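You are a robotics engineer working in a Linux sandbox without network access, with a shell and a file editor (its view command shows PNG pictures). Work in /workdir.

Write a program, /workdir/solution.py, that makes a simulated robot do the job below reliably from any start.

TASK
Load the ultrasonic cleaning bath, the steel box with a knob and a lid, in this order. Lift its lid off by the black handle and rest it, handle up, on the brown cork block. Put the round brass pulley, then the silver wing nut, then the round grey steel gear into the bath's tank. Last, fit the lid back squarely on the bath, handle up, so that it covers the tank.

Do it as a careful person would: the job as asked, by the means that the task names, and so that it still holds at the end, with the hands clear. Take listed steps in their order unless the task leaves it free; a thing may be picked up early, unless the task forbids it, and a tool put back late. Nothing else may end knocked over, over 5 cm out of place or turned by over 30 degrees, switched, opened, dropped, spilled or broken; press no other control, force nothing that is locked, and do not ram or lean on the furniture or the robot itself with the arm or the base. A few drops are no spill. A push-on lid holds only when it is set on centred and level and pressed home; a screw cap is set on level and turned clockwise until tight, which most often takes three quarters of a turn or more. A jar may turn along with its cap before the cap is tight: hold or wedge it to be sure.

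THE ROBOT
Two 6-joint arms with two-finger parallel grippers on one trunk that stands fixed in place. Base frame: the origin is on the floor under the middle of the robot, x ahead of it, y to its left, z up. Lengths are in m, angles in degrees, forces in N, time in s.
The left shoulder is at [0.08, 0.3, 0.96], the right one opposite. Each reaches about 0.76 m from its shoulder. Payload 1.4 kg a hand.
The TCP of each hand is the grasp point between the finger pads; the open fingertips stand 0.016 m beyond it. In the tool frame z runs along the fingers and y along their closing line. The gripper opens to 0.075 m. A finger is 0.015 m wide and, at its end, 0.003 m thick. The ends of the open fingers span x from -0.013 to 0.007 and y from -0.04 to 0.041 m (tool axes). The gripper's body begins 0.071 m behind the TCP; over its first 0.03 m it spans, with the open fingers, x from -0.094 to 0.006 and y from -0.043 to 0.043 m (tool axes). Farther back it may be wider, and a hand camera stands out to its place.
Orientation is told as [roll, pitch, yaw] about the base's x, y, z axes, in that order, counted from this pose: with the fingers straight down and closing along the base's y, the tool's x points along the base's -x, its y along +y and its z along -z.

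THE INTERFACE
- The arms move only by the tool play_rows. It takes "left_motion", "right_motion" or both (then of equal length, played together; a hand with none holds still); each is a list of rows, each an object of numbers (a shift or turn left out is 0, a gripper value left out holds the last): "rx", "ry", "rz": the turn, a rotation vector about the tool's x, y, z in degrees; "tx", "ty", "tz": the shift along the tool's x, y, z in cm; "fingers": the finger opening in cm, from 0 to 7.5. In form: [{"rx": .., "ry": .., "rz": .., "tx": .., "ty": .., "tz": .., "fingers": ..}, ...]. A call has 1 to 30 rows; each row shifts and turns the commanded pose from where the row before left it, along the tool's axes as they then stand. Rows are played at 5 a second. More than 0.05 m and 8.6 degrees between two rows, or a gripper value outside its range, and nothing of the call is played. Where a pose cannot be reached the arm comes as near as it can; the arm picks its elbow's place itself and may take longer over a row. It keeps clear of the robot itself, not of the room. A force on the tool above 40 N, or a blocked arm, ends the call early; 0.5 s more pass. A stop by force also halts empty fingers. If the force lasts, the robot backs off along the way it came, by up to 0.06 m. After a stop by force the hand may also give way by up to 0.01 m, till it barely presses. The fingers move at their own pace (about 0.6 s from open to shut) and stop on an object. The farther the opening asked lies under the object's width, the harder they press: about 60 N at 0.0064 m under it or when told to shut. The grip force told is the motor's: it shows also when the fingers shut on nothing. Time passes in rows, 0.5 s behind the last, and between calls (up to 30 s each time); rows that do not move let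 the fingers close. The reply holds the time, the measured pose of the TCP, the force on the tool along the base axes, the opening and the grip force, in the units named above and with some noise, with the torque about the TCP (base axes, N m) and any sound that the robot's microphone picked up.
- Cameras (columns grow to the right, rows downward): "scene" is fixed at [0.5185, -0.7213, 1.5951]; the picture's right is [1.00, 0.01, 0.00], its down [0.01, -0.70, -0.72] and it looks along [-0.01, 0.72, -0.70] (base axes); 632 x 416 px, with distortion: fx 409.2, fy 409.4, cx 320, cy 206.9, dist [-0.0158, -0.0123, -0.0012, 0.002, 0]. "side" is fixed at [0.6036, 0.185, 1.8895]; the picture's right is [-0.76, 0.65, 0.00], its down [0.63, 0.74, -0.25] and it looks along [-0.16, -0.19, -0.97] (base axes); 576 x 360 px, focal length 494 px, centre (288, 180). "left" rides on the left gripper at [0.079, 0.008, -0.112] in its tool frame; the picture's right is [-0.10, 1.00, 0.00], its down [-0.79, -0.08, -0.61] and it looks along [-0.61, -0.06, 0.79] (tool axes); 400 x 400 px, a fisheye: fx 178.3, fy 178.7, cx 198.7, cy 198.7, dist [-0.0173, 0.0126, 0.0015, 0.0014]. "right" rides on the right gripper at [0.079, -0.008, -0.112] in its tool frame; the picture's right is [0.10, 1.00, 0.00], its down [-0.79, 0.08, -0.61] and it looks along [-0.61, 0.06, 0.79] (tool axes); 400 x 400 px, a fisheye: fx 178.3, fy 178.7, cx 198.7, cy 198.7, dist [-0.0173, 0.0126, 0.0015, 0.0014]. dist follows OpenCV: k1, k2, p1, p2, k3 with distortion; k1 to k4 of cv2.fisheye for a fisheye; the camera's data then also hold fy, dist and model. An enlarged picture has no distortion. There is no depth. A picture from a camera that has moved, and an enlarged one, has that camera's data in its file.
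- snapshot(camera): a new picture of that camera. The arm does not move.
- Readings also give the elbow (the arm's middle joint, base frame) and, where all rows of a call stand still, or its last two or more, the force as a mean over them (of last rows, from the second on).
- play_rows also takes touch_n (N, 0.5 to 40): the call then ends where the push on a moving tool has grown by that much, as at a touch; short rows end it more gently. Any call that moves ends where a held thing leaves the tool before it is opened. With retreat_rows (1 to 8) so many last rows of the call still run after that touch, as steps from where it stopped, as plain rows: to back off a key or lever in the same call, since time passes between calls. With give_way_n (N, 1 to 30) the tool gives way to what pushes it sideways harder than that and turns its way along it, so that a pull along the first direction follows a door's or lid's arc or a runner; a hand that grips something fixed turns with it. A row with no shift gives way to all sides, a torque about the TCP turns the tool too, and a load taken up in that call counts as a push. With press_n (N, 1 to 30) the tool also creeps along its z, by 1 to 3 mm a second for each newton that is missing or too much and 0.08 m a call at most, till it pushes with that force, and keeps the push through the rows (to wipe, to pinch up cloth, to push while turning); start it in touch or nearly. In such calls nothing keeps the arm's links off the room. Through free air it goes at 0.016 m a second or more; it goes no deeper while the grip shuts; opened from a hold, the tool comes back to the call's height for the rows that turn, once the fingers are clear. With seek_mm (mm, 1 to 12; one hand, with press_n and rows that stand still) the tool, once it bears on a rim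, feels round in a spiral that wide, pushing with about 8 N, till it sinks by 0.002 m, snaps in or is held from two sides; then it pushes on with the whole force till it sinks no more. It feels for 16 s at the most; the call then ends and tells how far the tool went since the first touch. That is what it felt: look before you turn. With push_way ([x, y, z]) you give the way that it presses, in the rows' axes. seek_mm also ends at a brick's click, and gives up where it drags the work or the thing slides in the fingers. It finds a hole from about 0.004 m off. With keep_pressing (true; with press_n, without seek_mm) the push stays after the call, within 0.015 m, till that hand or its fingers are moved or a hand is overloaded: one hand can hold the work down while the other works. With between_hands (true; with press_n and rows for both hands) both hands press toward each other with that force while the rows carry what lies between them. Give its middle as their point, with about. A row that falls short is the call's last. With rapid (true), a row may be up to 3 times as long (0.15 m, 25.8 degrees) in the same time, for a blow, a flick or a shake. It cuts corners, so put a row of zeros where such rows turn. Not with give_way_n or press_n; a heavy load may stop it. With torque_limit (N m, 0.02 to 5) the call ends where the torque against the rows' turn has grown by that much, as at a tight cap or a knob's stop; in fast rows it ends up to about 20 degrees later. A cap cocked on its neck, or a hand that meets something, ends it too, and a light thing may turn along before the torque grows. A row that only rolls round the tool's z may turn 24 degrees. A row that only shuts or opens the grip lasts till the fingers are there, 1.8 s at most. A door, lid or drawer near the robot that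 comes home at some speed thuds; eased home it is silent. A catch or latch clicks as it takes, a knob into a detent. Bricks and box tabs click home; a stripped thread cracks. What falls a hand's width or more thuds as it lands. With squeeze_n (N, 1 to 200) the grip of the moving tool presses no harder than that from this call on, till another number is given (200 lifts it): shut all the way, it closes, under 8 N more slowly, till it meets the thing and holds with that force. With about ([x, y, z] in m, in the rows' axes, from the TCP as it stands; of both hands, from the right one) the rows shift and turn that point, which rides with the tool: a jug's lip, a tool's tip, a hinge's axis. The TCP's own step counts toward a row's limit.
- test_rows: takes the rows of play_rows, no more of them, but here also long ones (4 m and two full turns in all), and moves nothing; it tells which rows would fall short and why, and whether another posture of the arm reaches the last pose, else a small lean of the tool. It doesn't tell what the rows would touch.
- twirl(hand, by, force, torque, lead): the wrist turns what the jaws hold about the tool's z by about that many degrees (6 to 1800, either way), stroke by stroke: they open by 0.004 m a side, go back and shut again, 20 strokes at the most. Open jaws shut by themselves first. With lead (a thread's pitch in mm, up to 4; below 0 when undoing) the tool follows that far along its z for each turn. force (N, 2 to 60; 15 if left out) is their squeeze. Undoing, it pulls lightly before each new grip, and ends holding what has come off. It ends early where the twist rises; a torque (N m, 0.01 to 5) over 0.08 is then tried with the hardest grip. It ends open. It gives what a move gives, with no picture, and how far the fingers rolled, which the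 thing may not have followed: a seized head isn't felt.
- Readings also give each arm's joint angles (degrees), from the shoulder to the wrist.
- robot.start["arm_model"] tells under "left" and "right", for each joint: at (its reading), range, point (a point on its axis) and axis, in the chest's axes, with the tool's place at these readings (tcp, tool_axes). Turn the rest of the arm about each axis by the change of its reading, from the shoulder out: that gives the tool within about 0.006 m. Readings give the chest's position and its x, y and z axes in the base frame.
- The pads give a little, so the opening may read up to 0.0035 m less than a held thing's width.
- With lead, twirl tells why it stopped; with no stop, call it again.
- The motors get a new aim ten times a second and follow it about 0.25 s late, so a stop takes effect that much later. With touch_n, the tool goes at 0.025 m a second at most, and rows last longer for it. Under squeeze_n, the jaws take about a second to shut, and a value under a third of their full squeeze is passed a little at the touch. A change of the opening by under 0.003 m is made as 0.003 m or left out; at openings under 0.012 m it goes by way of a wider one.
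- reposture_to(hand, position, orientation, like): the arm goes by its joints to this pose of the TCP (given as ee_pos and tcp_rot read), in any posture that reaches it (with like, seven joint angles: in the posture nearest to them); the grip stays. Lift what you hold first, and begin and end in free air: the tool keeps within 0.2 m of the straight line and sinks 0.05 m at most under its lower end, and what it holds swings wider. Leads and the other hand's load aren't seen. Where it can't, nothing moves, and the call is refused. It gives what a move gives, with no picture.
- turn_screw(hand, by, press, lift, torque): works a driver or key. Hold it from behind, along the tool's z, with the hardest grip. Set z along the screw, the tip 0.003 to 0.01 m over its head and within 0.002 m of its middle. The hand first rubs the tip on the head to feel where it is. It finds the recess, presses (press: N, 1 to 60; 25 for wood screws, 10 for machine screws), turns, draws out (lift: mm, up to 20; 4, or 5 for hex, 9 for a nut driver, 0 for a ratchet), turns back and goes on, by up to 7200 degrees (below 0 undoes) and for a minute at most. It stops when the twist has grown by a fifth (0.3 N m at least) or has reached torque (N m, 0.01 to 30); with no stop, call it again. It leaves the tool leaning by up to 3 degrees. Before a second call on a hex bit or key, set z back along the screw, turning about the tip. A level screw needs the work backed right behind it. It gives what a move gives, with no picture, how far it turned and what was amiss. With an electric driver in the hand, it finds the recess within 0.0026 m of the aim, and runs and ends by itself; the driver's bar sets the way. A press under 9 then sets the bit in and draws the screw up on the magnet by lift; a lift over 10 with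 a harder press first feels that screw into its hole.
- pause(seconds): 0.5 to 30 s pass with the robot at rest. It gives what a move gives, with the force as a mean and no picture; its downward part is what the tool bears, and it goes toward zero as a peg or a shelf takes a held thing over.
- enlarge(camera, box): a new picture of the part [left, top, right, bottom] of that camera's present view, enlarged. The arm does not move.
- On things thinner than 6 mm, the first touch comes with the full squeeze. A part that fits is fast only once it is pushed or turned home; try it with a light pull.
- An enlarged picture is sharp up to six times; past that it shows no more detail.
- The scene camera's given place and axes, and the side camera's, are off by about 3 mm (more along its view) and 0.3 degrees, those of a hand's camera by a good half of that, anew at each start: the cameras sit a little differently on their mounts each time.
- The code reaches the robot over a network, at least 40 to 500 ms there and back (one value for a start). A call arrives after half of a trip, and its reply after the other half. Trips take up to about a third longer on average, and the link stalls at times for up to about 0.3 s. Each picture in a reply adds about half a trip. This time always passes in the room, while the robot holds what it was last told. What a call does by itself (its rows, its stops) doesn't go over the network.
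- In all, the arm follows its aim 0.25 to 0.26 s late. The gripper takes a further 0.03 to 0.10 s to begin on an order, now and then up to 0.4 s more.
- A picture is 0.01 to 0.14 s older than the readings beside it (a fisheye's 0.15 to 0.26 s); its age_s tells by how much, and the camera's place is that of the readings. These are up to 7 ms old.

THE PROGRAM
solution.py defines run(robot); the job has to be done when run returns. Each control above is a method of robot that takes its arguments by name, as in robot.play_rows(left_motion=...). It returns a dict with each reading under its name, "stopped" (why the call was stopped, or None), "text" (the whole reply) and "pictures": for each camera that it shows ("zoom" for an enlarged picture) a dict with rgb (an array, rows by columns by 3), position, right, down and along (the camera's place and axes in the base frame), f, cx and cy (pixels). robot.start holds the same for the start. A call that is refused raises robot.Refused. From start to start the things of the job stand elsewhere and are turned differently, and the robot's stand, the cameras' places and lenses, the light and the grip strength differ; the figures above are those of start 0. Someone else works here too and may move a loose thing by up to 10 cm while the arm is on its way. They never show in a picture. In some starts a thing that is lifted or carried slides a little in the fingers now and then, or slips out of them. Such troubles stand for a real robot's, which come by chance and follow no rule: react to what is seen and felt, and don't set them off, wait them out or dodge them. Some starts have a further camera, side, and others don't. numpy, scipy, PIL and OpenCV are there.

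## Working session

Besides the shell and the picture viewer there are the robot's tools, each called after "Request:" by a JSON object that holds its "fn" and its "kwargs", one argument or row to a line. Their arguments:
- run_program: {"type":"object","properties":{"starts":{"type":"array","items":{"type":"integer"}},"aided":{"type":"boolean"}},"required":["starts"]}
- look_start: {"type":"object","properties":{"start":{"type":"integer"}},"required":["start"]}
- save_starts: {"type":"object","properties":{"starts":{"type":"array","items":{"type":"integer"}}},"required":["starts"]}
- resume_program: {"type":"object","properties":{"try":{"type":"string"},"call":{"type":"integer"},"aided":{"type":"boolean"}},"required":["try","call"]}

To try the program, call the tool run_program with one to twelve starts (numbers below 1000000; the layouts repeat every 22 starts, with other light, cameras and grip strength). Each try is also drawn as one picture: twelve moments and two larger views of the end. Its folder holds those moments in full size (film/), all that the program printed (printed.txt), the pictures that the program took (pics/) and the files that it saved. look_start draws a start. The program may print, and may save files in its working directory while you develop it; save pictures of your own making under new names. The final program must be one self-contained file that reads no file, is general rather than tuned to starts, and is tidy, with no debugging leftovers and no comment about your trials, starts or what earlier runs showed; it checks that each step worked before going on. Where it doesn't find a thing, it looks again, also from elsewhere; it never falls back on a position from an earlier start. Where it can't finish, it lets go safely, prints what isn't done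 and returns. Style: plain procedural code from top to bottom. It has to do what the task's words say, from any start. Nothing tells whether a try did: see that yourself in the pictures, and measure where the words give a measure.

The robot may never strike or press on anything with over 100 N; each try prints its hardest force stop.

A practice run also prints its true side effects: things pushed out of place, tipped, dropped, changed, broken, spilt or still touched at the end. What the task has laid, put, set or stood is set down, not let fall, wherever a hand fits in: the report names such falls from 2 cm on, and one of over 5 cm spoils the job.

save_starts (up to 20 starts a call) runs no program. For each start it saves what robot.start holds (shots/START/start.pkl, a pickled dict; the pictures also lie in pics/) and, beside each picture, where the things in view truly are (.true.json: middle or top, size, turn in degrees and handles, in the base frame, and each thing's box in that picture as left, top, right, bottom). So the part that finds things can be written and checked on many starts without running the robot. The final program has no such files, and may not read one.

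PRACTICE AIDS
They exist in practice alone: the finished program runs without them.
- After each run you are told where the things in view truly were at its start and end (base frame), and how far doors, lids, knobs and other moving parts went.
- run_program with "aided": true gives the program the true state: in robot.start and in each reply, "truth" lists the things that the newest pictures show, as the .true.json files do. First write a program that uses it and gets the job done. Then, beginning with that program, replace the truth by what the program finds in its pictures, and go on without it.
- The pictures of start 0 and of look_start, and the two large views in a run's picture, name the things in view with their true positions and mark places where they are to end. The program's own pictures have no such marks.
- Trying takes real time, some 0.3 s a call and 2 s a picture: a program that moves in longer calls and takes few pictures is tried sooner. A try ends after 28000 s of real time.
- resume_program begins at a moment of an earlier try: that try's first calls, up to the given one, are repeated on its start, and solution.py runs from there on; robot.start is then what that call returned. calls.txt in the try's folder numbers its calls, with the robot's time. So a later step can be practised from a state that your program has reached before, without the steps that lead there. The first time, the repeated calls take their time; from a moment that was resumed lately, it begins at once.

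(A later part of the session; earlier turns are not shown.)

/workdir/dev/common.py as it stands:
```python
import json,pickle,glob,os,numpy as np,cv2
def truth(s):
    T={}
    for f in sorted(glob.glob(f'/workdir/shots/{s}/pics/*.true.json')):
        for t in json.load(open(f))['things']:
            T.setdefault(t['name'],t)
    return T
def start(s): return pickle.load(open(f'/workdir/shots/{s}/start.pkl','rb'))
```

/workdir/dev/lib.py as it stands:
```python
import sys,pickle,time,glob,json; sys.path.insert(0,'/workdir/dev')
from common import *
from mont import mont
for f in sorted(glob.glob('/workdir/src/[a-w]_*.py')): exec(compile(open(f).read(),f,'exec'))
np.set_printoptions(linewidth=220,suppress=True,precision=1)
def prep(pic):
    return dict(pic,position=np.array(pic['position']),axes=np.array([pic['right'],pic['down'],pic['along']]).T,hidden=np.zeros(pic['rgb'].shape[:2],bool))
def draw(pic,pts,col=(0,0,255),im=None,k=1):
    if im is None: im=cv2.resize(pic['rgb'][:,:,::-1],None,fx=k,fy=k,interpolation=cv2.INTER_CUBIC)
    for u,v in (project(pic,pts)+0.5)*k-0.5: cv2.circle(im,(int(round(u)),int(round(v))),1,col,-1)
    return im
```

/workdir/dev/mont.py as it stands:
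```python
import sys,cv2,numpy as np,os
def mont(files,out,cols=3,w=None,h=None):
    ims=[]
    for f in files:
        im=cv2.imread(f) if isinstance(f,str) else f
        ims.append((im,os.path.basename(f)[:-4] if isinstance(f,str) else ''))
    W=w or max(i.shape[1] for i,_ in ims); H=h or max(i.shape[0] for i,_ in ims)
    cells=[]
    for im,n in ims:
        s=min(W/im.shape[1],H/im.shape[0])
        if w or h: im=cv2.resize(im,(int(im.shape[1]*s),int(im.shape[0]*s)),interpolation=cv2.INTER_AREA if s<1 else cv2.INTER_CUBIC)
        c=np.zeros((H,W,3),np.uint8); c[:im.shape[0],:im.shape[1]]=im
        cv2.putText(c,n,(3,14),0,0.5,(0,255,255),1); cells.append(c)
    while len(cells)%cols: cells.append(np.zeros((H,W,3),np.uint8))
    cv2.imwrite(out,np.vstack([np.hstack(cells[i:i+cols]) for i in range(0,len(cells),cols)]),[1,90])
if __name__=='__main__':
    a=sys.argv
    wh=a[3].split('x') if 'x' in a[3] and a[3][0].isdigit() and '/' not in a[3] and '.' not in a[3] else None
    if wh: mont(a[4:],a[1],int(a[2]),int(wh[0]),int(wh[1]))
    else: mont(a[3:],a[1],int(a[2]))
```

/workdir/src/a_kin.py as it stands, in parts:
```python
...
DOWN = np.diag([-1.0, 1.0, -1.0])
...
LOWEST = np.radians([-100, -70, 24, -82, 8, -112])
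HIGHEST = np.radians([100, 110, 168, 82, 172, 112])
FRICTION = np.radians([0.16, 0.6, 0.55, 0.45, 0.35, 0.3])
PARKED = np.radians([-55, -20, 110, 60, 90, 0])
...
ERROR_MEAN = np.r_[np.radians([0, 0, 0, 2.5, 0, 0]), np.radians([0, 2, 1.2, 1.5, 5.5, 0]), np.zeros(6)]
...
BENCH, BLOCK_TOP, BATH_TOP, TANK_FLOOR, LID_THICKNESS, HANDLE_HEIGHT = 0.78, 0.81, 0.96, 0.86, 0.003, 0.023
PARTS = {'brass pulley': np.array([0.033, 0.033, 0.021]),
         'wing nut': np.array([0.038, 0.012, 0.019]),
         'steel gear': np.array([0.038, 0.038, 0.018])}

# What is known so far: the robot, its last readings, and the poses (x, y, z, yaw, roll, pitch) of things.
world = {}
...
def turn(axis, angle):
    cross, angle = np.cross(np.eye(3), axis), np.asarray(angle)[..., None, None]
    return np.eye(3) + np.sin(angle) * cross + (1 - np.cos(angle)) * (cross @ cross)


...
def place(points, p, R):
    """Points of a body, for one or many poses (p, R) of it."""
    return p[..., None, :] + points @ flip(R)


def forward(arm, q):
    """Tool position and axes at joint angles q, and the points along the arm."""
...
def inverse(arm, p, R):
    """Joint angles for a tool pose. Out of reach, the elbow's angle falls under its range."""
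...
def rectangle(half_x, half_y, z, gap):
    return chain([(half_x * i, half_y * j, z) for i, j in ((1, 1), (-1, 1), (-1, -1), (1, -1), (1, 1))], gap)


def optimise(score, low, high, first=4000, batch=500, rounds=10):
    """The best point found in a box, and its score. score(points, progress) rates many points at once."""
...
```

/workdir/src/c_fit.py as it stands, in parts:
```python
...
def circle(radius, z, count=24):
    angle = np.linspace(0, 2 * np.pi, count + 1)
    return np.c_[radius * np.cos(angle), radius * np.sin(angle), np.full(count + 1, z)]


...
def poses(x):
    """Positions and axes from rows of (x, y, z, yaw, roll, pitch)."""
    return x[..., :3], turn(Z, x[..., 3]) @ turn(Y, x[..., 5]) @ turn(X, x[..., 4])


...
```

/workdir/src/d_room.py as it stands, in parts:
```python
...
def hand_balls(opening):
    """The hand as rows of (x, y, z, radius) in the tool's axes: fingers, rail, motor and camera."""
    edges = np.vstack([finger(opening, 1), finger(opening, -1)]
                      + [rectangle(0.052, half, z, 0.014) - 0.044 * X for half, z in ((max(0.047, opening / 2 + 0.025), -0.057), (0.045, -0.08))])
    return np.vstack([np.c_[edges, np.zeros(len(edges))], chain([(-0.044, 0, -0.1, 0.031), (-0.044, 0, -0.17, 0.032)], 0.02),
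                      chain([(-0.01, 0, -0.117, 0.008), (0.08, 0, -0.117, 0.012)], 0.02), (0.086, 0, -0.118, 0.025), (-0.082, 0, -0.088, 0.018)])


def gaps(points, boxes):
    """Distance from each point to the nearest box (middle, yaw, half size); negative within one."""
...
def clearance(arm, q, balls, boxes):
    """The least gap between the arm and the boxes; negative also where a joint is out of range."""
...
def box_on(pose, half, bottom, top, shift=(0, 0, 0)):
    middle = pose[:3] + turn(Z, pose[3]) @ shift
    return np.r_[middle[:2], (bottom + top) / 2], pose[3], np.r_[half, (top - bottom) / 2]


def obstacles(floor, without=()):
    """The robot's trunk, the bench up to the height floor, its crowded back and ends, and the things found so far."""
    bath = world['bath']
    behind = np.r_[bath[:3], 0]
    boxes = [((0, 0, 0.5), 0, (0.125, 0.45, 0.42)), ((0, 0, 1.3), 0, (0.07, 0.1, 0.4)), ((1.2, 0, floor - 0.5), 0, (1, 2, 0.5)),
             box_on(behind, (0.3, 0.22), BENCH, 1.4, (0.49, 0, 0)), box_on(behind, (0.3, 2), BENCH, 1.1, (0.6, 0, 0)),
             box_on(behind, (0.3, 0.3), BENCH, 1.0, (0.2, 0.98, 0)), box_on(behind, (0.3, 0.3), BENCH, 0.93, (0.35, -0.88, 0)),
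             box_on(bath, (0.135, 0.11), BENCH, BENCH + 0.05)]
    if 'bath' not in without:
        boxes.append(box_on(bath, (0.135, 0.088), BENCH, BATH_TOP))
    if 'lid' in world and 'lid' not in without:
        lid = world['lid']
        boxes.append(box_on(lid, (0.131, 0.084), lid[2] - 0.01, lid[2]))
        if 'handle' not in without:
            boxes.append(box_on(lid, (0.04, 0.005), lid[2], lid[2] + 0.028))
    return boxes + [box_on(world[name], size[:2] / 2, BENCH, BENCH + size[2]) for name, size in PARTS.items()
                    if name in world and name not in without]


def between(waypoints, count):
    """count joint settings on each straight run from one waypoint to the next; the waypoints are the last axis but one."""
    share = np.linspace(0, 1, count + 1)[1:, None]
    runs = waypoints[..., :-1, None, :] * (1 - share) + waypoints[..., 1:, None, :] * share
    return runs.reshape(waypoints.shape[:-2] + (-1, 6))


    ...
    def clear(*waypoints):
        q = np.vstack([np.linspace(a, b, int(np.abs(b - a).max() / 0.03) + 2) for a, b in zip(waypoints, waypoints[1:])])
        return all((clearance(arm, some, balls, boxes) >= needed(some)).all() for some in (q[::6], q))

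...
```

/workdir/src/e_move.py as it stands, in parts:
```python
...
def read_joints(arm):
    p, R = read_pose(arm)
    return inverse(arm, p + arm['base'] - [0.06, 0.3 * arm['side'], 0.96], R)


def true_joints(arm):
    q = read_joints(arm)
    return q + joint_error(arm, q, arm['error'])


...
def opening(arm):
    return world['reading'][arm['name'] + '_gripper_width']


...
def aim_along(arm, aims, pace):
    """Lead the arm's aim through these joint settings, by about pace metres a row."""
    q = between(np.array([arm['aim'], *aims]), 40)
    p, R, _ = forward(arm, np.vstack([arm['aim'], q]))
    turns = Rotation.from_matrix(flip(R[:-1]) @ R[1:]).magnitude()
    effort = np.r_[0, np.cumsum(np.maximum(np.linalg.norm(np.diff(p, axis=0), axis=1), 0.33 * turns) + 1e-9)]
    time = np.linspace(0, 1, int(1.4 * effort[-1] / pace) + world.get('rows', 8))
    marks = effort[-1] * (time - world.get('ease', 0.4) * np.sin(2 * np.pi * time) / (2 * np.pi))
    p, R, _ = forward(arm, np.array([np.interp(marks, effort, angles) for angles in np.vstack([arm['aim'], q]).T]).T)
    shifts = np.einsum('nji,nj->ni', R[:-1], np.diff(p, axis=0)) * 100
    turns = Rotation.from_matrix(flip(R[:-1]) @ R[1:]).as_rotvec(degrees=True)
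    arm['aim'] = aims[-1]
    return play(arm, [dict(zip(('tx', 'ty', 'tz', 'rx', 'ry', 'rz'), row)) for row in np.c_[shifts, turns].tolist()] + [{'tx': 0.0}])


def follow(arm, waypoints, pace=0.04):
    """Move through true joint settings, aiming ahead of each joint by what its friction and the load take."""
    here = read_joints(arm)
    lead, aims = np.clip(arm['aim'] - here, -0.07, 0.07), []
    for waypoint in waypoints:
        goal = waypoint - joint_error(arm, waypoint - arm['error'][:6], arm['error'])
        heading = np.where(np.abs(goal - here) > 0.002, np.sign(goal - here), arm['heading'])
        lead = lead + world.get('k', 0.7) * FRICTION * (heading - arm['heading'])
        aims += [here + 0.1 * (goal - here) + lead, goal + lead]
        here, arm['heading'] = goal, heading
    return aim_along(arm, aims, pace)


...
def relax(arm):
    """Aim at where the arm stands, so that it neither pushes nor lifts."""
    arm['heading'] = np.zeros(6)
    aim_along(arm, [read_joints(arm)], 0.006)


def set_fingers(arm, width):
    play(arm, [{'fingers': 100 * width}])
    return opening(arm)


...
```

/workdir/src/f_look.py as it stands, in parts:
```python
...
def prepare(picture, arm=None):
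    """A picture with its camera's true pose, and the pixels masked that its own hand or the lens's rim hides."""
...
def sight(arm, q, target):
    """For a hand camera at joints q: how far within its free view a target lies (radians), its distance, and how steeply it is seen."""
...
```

```bash
cd /workdir; python3 - <<'E'
s=open('src/a_kin.py').read()
s=s.replace("FRICTION = np.radians([0.16, 0.6, 0.55, 0.45, 0.35, 0.3])","FRICTION = np.radians([0.12, 0.45, 0.2, 0.15, 0.17, 0.18])")
open('src/a_kin.py','w').write(s)
s=open('src/e_move.py').read()
s=s.replace("world.get('rows', 8)","4").replace("world.get('k', 0.7) * FRICTION","FRICTION").replace("world.get('ease', 0.4)","0.6").replace("int(1.4 * effort","int(1.6 * effort")
s=s.replace("pace=0.04","pace=0.046")
s=s.replace('''def set_fingers(''','''def touch_down(arm, depth):
    """Lower the hand until something bears it, by depth at the most, and leave it resting there."""
    p, R, _ = forward(arm, read_joints(arm))
    borne = False
    for drop in np.arange(0.015, depth + 0.015, 0.005):
        aim_along(arm, [inverse(arm, p - drop * Z, R)], 0.006)
        borne = forward(arm, read_joints(arm))[0][2] - (p[2] - drop) > 0.0135
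        if borne:
            break
    print('  touch', borne, round(drop, 3), (forward(arm, read_joints(arm))[0] - p) * 1000, world['reading'][arm['name'] + '_contact_force'])  # DEV
    relax(arm)
    return borne


def set_fingers(''')
open('src/e_move.py','w').write(s)
E
cat > src/g_plan.py <<'E'


# ---------------------------------------------------------------- planning

def leaning(yaw, sideways, forwards):
    """Tool axes that close across the direction yaw, leaning sideways and forwards of straight down."""
    return turn(Z, yaw) @ turn(X, sideways) @ turn(Y, -forwards) @ DOWN


def plan_view(arm, target, distance):
    """Joints from which the hand camera looks steeply down at the target, past the bath; None if there are none."""
    balls, boxes, bath = hand_balls(opening(arm)), obstacles(BENCH + 0.025), [box_on(world['bath'], (0.135, 0.088), BENCH, BATH_TOP - 0.01)]

    def score(q, _):
        within, away, steepness = sight(arm, q, target)
        p, R, _ = forward(arm, q)
        ray = target + np.linspace(0.1, 1, 12)[:, None] * (p + R @ arm['mount'][0] - target)[:, None]
        blocked = gaps(ray, bath).min(-1) < 0 if gaps(target[None], bath)[0] > 0 else 0
        return (steepness - 4 * np.abs(away - distance) + 5 * np.minimum(within - 0.25, 0) - blocked - 0.03 * np.abs(q - here).max(-1)
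                + 30 * np.minimum(clearance(arm, q, balls, boxes) - 0.035, 0))

    here = true_joints(arm)
    q = optimise(score, LOWEST, HIGHEST, 6000)[0]
    return q if clearance(arm, q[None], balls, boxes)[0] > 0.02 and sight(arm, q[None], target)[0][0] > 0.1 else None


def carry_poses(source, target):
    """The lid's way, for many targets: up, across well above the bath, and down."""
    top = BATH_TOP + 0.035
    corners = np.stack([np.broadcast_to(source, target.shape)] * 2 + [target] * 2, -2)
    corners[..., 1:3, 2], corners[..., 1:3, 4:] = top, 0
    return np.concatenate([corners[..., :1, :], between(corners, 6)], -2)


def plan_lid(arm, source, support, spare):
    """A grip on the handle, and a pose for the lid on the support, that the arm can go between.

    spare is how far the lid may lie along and across the support from its middle; with none, it also lies square.
    """
    hand, boxes = hand_balls(LID_OPENING), obstacles(BENCH + 0.01, ('lid',))
    lid = rectangle(0.131, 0.084, 0, 0.015)
    plate = [((0, 0, -0.05), 0, (0.131, 0.084, 0.05))]

    def unpack(x):
        sideways, forwards, back, along, across, yaw = x.T
        grip_R = leaning(np.pi * np.round(back), sideways, forwards)
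        grip_p = HANDLE_HEIGHT * Z - grip_R @ [-0.004, 0, 0.004]
        yaw = source[3] + yaw
        yaw = yaw if any(spare) else support[3] + np.pi * np.round((yaw - support[3]) / np.pi)
        middle = support[:3] + np.c_[along * spare[0], across * spare[1], 0 * along] @ turn(Z, support[3]).T
        return grip_p, grip_R, np.c_[middle, yaw, 0 * yaw, 0 * yaw]

    def score(x, _):
        grip_p, grip_R, target = unpack(x)
        p, R = poses(carry_poses(source, target)[:, ::3])
        q = inverse(arm, p + np.einsum('nkij,nj->nki', R, grip_p), R @ grip_R[:, None])
        on_lid = (gaps(place(hand[:, :3], grip_p, grip_R), plate) - hand[:, 3]).min(-1)
        room = np.minimum(clearance(arm, q, hand, boxes).min(-1), np.minimum(q - LOWEST, HIGHEST - q).min((1, 2)) * 0.15)
        beside = gaps(place(lid, p[:, -1], R[:, -1]), boxes).min(-1) if any(spare) else 1
        edge = np.minimum(0.055 - np.abs(x[:, 3]) * spare[0], 0.031 - np.abs(x[:, 4]) * spare[1])
        least = np.minimum(np.minimum(room, 3 * on_lid + 0.01), np.minimum(beside, edge))
        return least + 0.1 * (np.minimum(room, 0.025) + 3 * on_lid + edge) - 0.001 * np.abs(target[:, 3] - source[3]) - 0.005

    best, rating = optimise(score, [-1.1, -0.6, -0.49, -1, -1, -2.2], [1.1, 1.0, 1.49, 1, 1, 2.2], 5000, 300, 12)
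    grip_p, grip_R, target = unpack(best[None])
    print('  lid plan', arm['name'], round(rating * 1000, 1), np.degrees(best[[0, 1, 5]]), best[3:5] * spare * 1000)  # DEV
    return ((grip_p[0], grip_R[0]), target[0]) if rating > 0 else None


def plan_pick(arm, name, pose):
    """The tool's pose with the open fingertips on the bench either side of a part; None if the arm can't get there."""
    width, round_part = pick_opening(name), PARTS[name][0] == PARTS[name][1]
    hand = hand_balls(width)
    tips, body = hand[hand[:, 2] > -0.025], hand[hand[:, 2] <= -0.025]
    low, high = obstacles(BENCH - 0.1, (name,)), obstacles(BENCH, (name,))

    def unpack(x):
        R = leaning(pose[3] + x[:, 0], x[:, 1], x[:, 2])
        p = pose[:3] - np.einsum('nij,nj->ni', R, np.c_[-0.004 + 0.008 * x[:, 2], 0 * x[:, 2], 0 * x[:, 2] + 0.016])
        p[:, 2] += BENCH - place(tips[:, :3], p, R)[..., 2].min(-1)
        return p, R

    def score(x, _):
        p, R = unpack(x)
        q = inverse(arm, p[:, None] + np.outer([-0.01, 0.045], Z), R[:, None])
        least = np.minimum(clearance(arm, q[:, 0], tips, low) + 0.006, clearance(arm, q, body, high).min(-1) + 0.005)
        askew = 0 if round_part else np.abs(np.sin(x[:, 0]))
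        bend = np.minimum(q[:, 1, 2], 1.0)
        return (np.minimum(least, 0.02) - 0.1 * np.maximum(askew - 0.3, 0) - 0.01 * askew - 0.02 * np.abs(x[:, 1]) + 0.004 * bend
                - 0.004 * np.abs(x[:, 2] - 0.15) - 0.002)

    lean = 0.12 if round_part else 0.5
    best, rating = optimise(score, [-np.pi, -lean, -0.5], [np.pi, lean, 0.85], 4000, 300)
    p, R = unpack(best[None])
    print('  pick plan', arm['name'], round(rating * 1000, 1), np.degrees(best))  # DEV
    return (p[0], R[0]) if rating > 0 else None


def pick_opening(name):
    return PARTS[name][1] + 0.02


def tank_walls():
    bath = world['bath']
    return ([box_on(bath, (0.014, 0.088), BENCH, BATH_TOP, (0.121 * end, 0, 0)) for end in (1, -1)]
            + [box_on(bath, (0.135, 0.014), BENCH, BATH_TOP, (0, 0.074 * side, 0)) for side in (1, -1)]
            + [box_on(bath, (0.135, 0.088), BENCH, TANK_FLOOR - 0.007)])


def plan_tank(arm, name, held):
    """Joint waypoints that lower a part, held at this point of the tool, to the tank's floor; and where it ends."""
    bath, size = world['bath'], PARTS[name]
    balls = np.vstack([hand_balls(size[1] + 0.006), np.c_[circle(size[0] / 2 - 0.008, 0, 8) + held, np.full(9, 0.008)]])
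    boxes = tank_walls() + obstacles(BENCH + 0.025, ('bath', *PARTS))[2:5]
    rest = TANK_FLOOR + size[2] / 2
    others = np.array([(9, 9, 9), *world['loaded']])

    def way(x, heights):
        """x: yaw, two leans and place at the bottom, the height left to sink, and how the first five differ at the top."""
        bottom = np.c_[x[:, :5], rest + x[:, 5]]
        top = np.c_[x[:, :5] + x[:, 6:], np.full(len(x), BATH_TOP + 0.03)]
        pose = bottom[:, None] + np.array(heights)[:, None] ** [2, 2, 2, 2, 2, 1] * (top - bottom)[:, None]
        R = leaning(bath[3] + pose[..., 0], pose[..., 1], pose[..., 2])
        middle = pose[..., 3:] @ turn(Z, bath[3]).T + bath[:3] * [1, 1, 0]
        return inverse(arm, middle - R @ held, R), middle[:, 0]

    def score(x, heights):
        q, middle = way(x, heights)
        room = clearance(arm, q, balls, boxes)
        apart = np.linalg.norm(middle[:, None, :2] - others[:, :2], axis=-1).min(-1)
        sink = 0.1 * x[:, 5] + 0.4 * np.maximum(x[:, 5] - 0.012, 0)
        return np.minimum(room.min(-1), 0.012) + 0.1 * np.minimum(room, 0.025).mean(-1) - sink + 0.08 * np.minimum(apart, 0.04)

    reach = np.array([np.pi, 0.8, 0.9, 0.085, 0.04, 0.02, 0.4, 0.6, 0.6, 0.06, 0.06])
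    middle = np.array([0, 0, 0.1, 0, 0, 0.022, 0, 0, 0, 0, 0])
    plans = []
    for yaw in np.arange(4) * np.pi / 2:
        middle[0], reach[0] = yaw, np.pi / 4
        bottom, rating = optimise(lambda x, _: score(np.c_[x, np.zeros((len(x), 5))], [0]), (middle - reach)[:6], (middle + reach)[:6], 4000, 400, 12)
        if rating > -0.015:
            near = np.array([0.1, 0.1, 0.1, 0.008, 0.008, 0.004, *reach[6:]])
            guess = np.r_[bottom, np.zeros(5)]
            plans.append(optimise(lambda x, _: score(x, [0, 0.15, 0.35, 0.65, 1]), guess - near, guess + near, 800, 200, 14))
    if not plans:
        return None
    best = max(plans, key=lambda plan: plan[1])[0]
    q, end = way(best[None], np.linspace(1, 0, 13))
    room = clearance(arm, q[0], balls, boxes)
    print('  tank plan', arm['name'], np.array([p[1] for p in plans]) * 1000, np.degrees(best[:3]), best[3:6] * 1000, (room[::2] * 1000).round())  # DEV
    return (q[0], way(best[None], [0])[1][0]) if room.min() > 0.002 else None
E
sed -i "s/^# What is known so far/LID_OPENING = 0.026\n\n# What is known so far/" src/a_kin.py
cat > dev/t_plan.py <<'E'
exec(open('/workdir/dev/lib.py').read())
def setup(s):
    T=truth(s); st=start(s); world.clear(); world.update(reading=st,arms={},loaded=[])
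    for name,side in (('left',1),('right',-1)):
        arm=world['arms'][name]=dict(name=name,side=side,base=np.array([0.06,0.3*side,0.96]),error=ERROR_MEAN.copy(),heading=np.zeros(6),calibrated=True)
        prepare(st['pictures'][name],arm)
    P=lambda n,z:np.r_[T[n]['centre'][:2],z,np.radians(T[n]['yaw']),0,0]
    world['bath']=P('ultrasonic bath',0.96); world['lid']=P('bath lid',0.963); world['block']=P('sanding block',0.81)
    for n in PARTS: world[n]=P(n,0.79)
if __name__=='__main__':
  for s in map(int,sys.argv[2:]):
    setup(s); L,R=world['arms']['left'],world['arms']['right']; print(s); t=time.time()
    if sys.argv[1]=='lid':
        g,tg=plan_lid(L,world['lid'],world['block']+[0,0,0.003,0,0,0],(0.04,0.015))
        plan_lid(L,tg,world['lid'],(0,0))
    if sys.argv[1]=='pick':
        del world['lid']
        for n in PARTS:
            for a in ((R,L) if world['bath'][1]>0.15 else (R,)): plan_pick(a,n,world[n])
    if sys.argv[1]=='tank':
        del world['lid']
        for n in PARTS:
            pl=plan_tank(R,n,np.array([0.0,0,0.008])) or plan_tank(L,n,np.array([0.0,0,0.008]))
            world['loaded'].append(pl[1])
    print('  %.1fs'%(time.time()-t),flush=True)
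E
(python3 dev/t_plan.py lid 0 2 5 6 7 8 9 10 11 21 > /tmp/l.txt 2>&1 &  python3 dev/t_plan.py pick 0 2 5 6 7 8 11 13 17 18 ; wait; cat /tmp/l.txt) | paste -sd' ' | sed 's/s \([0-9]\)/s\n\1/g'
```

```text
0   pick plan right 20.6 [-63.6   0.   28.9]   pick plan right 20.2 [-180.     0.    34.9]   pick plan right 20.9 [ 5.7 -0.  23.7]   0.5s
2   pick plan right 20.4 [-157.5    0.    31. ]   pick plan right 22.0 [-180.    -0.     8.6]   pick plan right 20.3 [170.9  -0.   33.4]   0.5s
5   pick plan right 20.5 [-122.6    0.    30. ]   pick plan right 22.0 [-180.     0.     8.6]   pick plan right 22.0 [180.    0.    8.6]   0.5s
6   pick plan right 20.2 [156.1  -0.   34.3]   pick plan left -148.2 [110.9  -6.9  48.7]   pick plan right 3.4 [-162.6    5.3   44. ]   pick plan left 6.3 [-162.8   -0.1   43.9]   pick plan right 12.0 [-148.1    6.9   42.8]   pick plan left 8.8 [-149.5    5.4   43.5]   0.7s
7   pick plan right 22.0 [66.3  0.   8.6]   pick plan left 17.4 [-8.8 -0.5 40.1]   pick plan right 5.7 [180.   15.2 -24.8]   pick plan left 5.4 [180.   19.2 -10.8]   pick plan right 22.0 [ 7.7 -0.   8.6]   pick plan left 20.6 [-121.4   -0.    27.9]   1.0s
8   pick plan right 21.4 [64.9  0.  17.1]   pick plan left 21.2 [13.8 -0.  19.3]   pick plan right 20.7 [-180.     0.    27.2]   pick plan left 20.0 [11.5 -0.   8.6]   pick plan right 19.9 [-155.6   -0.    38.1]   pick plan left 17.9 [-32.7  -6.4 -17.5]   1.2s
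11   pick plan right 22.0 [-41.4  -0.    8.6]   pick plan left 20.4 [157.5  -0.   32.1]   pick plan right -0.2 [-170.5   -6.1  -28.6]   pick plan left -0.1 [17.4  0.1 46.1]   pick plan right 16.9 [-157.6    0.5   41. ]   pick plan left 17.5 [-24.4  -6.8 -21.7]   1.0s
13   pick plan right 18.5 [-0.5  0.  40. ]   pick plan right 21.3 [180.   -0.   -1.3]   pick plan right 22.0 [116.6   0.    8.6]   0.5s
17   pick plan right 18.9 [173.9   0.   40. ]   pick plan right 21.8 [-0.  -0.  11.1]   pick plan right 18.5 [-6.  -0.1 39.9]   0.4s
18   pick plan right 22.0 [-147.7    0.     8.6]   pick plan right 10.9 [162.6  -0.1  42.1]   pick plan right 22.0 [-25.6  -0.    8.6]   0.6s
0   lid plan left 6.3 [19.4 52.5 94.8] [-26.2   1.2]   lid plan left 6.5 [ 19.3  52.6 -15.1] [ 0. -0.]   1.3s
2   lid plan left 6.7 [17.2 51.6 89.1] [25.7  3.9]   lid plan left 7.4 [ 16.3  52.4 -54.6] [-0.  0.]   1.4s
5   lid plan left 14.2 [ 0.1 50.7 -1. ] [14.5  0.6]   lid plan left 14.3 [-0.  50.6 78.1] [-0. -0.]   1.6s
6   lid plan left 8.9 [-22.3   0.1  34.8] [20.5  0.3]   lid plan left 9.0 [-22.1  -0.1 -39. ] [-0.  0.]   1.3s
7   lid plan left 12.8 [-9.9  0.4 14.9] [22.1 -0.4]   lid plan left 13.3 [  8.8   0.  -69.9] [0. 0.]   1.5s
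8   lid plan left 11.2 [ 6.7  7.9 91.5] [24.6 -1.4]   lid plan left 11.5 [  7.2   6.  -73.6] [-0. -0.]   1.5s
9   lid plan left 6.0 [-63.    0.1   0.1] [-13.6  -0. ]   lid plan left 6.0 [ 63.    0.  -43.4] [-0. -0.]   1.2s
10   lid plan left 8.2 [18.9 52.5  3.1] [21.5 -0.3]   lid plan left 8.2 [18.9 52.5 -3.5] [0. 0.]   1.3s
11   lid plan left 9.2 [12.8  7.2 94.4] [25.9  0.1]   lid plan left 9.5 [ 12.4   7.2 -87.6] [-0. -0.]   1.5s
21   lid plan left 8.7 [11.  51.2 90.4] [-24.8  -1.3]   lid plan left 9.1 [ 10.4  51.9 -83.8] [0. 0.]   1.3s
```

```bash
cd /workdir; python3 - <<'E'
s=open('src/g_plan.py').read()
s=s.replace("""        grip_p = HANDLE_HEIGHT * Z - grip_R @ [-0.004, 0, 0.004]
""","""        lower_corner = np.where(forwards[:, None] > 0, [0.004, 0, 0.016], [-0.012, 0, 0.016])
        grip_p = HANDLE_HEIGHT * Z - np.einsum('nij,nj->ni', grip_R, lower_corner) + 0.012 * leaning(np.pi * np.round(back), sideways, 0) @ Z
""")
s=s.replace("- 0.001 * np.abs(target[:, 3] - source[3]) - 0.005","- 0.001 * np.abs(target[:, 3] - source[3]) - 0.003 * np.abs(x[:, 0]) - 0.003")
s=s.replace("[1.1, 1.0, 1.49, 1, 1, 2.2]","[1.1, 0.85, 1.49, 1, 1, 2.2]")
open('src/g_plan.py','w').write(s)
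s=open('src/d_room.py').read()
s=s.replace("box_on(bath, (0.135, 0.11), BENCH, BENCH + 0.05)]","box_on(bath, (0.135, 0.094), BENCH, BENCH + 0.04), box_on(bath, (0.055, 0.108), BENCH, BENCH + 0.05)]")
open('src/d_room.py','w').write(s)
E
(python3 dev/t_plan.py lid 0 2 5 6 7 8 9 10 11 21 > /tmp/l.txt 2>&1; python3 dev/t_plan.py pick 6 7 11 >> /tmp/l.txt ) &  python3 dev/t_plan.py tank 0 5 6 7 9 ; wait; cat /tmp/l.txt | paste -sd' ' | sed 's/s \([0-9]\)/s\n\1/g'
```

```text
0
  tank plan right [ 9.3 10.1 12.7 -8.8] [161.1 -11.7  54. ] [-72.4  25.1  12.9] [25. 17. 12. 11. 10. 10. 10.]
  tank plan right [12.1  9.7 12.8 -8.5] [174. -29.  12.] [74.9 32.9 11.5] [26. 17. 10. 10. 10.  9. 10.]
  tank plan right [ 7.8  9.5  8.3 -9. ] [90.6 20.7 25.7] [18.9 -8.6 12.1] [25. 29. 23. 18.  9.  7.  6.]
  3.4s
5
  tank plan right [ 2.4 -7.  16.2 10.6] [183.4  10.7  17.4] [ 59.4 -13.2   7.5] [44. 31. 25. 18. 13. 13. 12.]
  tank plan right [ 4.7 -0.3 14.9 12.4] [187.8   4.9  50.8] [-80.2 -11.1  11.5] [23. 19. 13. 12. 12. 12. 11.]
  tank plan right [ 1.9 -6.6 12.1 12. ] [181.9  16.9   8.2] [ 77.3 -19.7   9.4] [28. 23. 18. 13. 11. 11. 10.]
  3.3s
6
  tank plan right [-7.8 -7.5 -7.5 -8. ] [120.   38.5  57. ] [ 77.1 -46.3  -1.6] [ 16.  -4.  -9. -10. -10. -10. -10.]
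  tank plan left [15.9 14.4 15.1 -8.1] [ 2.  12.4 11.7] [-56.9  15.1   7.9] [38. 24. 18. 16. 13. 13. 12.]
  tank plan right [-8.9 -7.3 -7.2 -8.8] [193.1 -37.4  60. ] [85.8 -5.9  0.2] [ 16.  -0. -10.  -9. -10. -10. -10.]
  tank plan left [16.2 13.9 16.3 -7.8] [180.3 -17.7  -0.7] [46.3 22.4  7.2] [41. 30. 25. 22. 15. 13. 12.]
  tank plan right [-8.1 -7.8 -7.7 -8.8] [156.4 -41.1  43.1] [ 39.6 -38.   -1.5] [ 11.  -6. -10. -10. -10. -10. -10.]
  tank plan left [13.8 13.8 13.2 -8.3] [-0.  16.8  0.5] [-16.5  19.    9.5] [31. 24. 17. 12. 12. 12. 10.]
  7.3s
7
  tank plan right [ 2.6 11.  14.9 -6.6] [175.8 -15.9  20.1] [59.1 20.2 12.1] [29. 24. 17. 16. 15. 12. 11.]
  tank plan right [ 2.3 10.8 14.9  2.6] [170.4 -10.3  52.5] [-79.7  18.   11.9] [18. 12. 13. 12. 12. 12. 12.]
  tank plan right [ 2.1 10.2 11.1 -6.3] [174.5  -6.4  52.8] [-80.1   8.3  11.9] [24. 16. 12. 10. 10. 10. 10.]
  3.5s
9
  tank plan right [13.4 13.5 15.4 -8.2] [175.  -17.9  16.2] [64.  22.6 11. ] [28. 22. 17. 16. 14. 12. 12.]
  tank plan right [15.1 13.  15.1 -8.1] [ 1.1 25.1 -1.8] [-18.9  30.5  10.1] [41. 31. 21. 14. 14. 11. 11.]
  tank plan right [10.7 12.7 11.4 -8.2] [90.2  3.  25. ] [36.5 -6.  13.3] [36. 34. 30. 25. 20. 16.  9.]
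  3.2s
0   lid plan left 8.9 [21.3 48.7 92.4] [-25.5   1. ]   lid plan left 9.2 [ 20.9  48.7 -99.3] [-0.  0.]   1.4s
2   lid plan left 10.0 [17.7 48.4 90.2] [24.6  2.5]   lid plan left 10.4 [  17.3   48.7 -103.7] [-0. -0.]   1.3s
5   lid plan left 18.8 [ 0.  40.2  0.3] [-18.8  -0.1]   lid plan left 18.8 [  0.   46.3 -13. ] [0. 0.]   1.3s
6   lid plan left 10.3 [20.3 41.7 39.1] [23.4  0.1]   lid plan left 10.5 [-19.8 -25.4 -18.4] [-0. -0.]   1.3s
7   lid plan left 16.6 [ -2.9 -30.9  52.5] [20.8 -0.7]   lid plan left 16.7 [ -2.8 -34.4 -44.3] [0. 0.]   1.5s
8   lid plan left 15.4 [ 4.2 34.1 89.7] [20.1  0.6]   lid plan left 15.5 [  4.1  32.9 -68.4] [-0. -0.]   1.5s
9   lid plan left 7.5 [33.1 48.6  1.4] [10.1 -0.2]   lid plan left 7.6 [32.9 48.7 62.3] [0. 0.]   1.2s
10   lid plan left 10.4 [22.  48.7 -3. ] [24.   0.1]   lid plan left 10.5 [ 21.9  48.7 -48.2] [-0. -0.]   1.2s
11   lid plan left 12.7 [ 9.9 41.2 99.1] [26.2 -1.9]   lid plan left 13.0 [  9.7  36.3 -27. ] [ 0. -0.]   1.6s
21   lid plan left 11.7 [12.6 48.7 92.8] [-27.    0.6]   lid plan left 12.0 [ 12.6  48.7 -30.9] [0. 0.]   1.3s
6   pick plan right 20.2 [158.6   0.   34.3]   pick plan left -148.2 [92.6  6.9 48.7]   pick plan right 7.2 [-179.   22.   38.]   pick plan left 8.6 [179.   13.8  42.3]   pick plan right 12.0 [-148.1    6.9   42.8]   pick plan left 8.8 [-149.5    5.3   43.5]   0.7s
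7   pick plan right 22.0 [79.2 -0.   8.6]   pick plan left 17.3 [-6.7 -0.7 40.1]   pick plan right 5.7 [-180.    15.1  -24.8]   pick plan left 5.5 [180.   24.    6.9]   pick plan right 22.0 [-72.8  -0.    8.6]   pick plan left 20.6 [-121.2    0.    27.9]   1.1s
11   pick plan right 22.0 [-40.   -0.    8.6]   pick plan left 20.4 [161.7   0.   32.1]   pick plan right 13.0 [180.  -11.7  -9.2]   pick plan left 9.3 [-0.1 22.2 42.2]   pick plan right 16.9 [-158.1    1.5   41.2]   pick plan left 17.5 [-24.1  -6.9 -21.7]   1.0s
```

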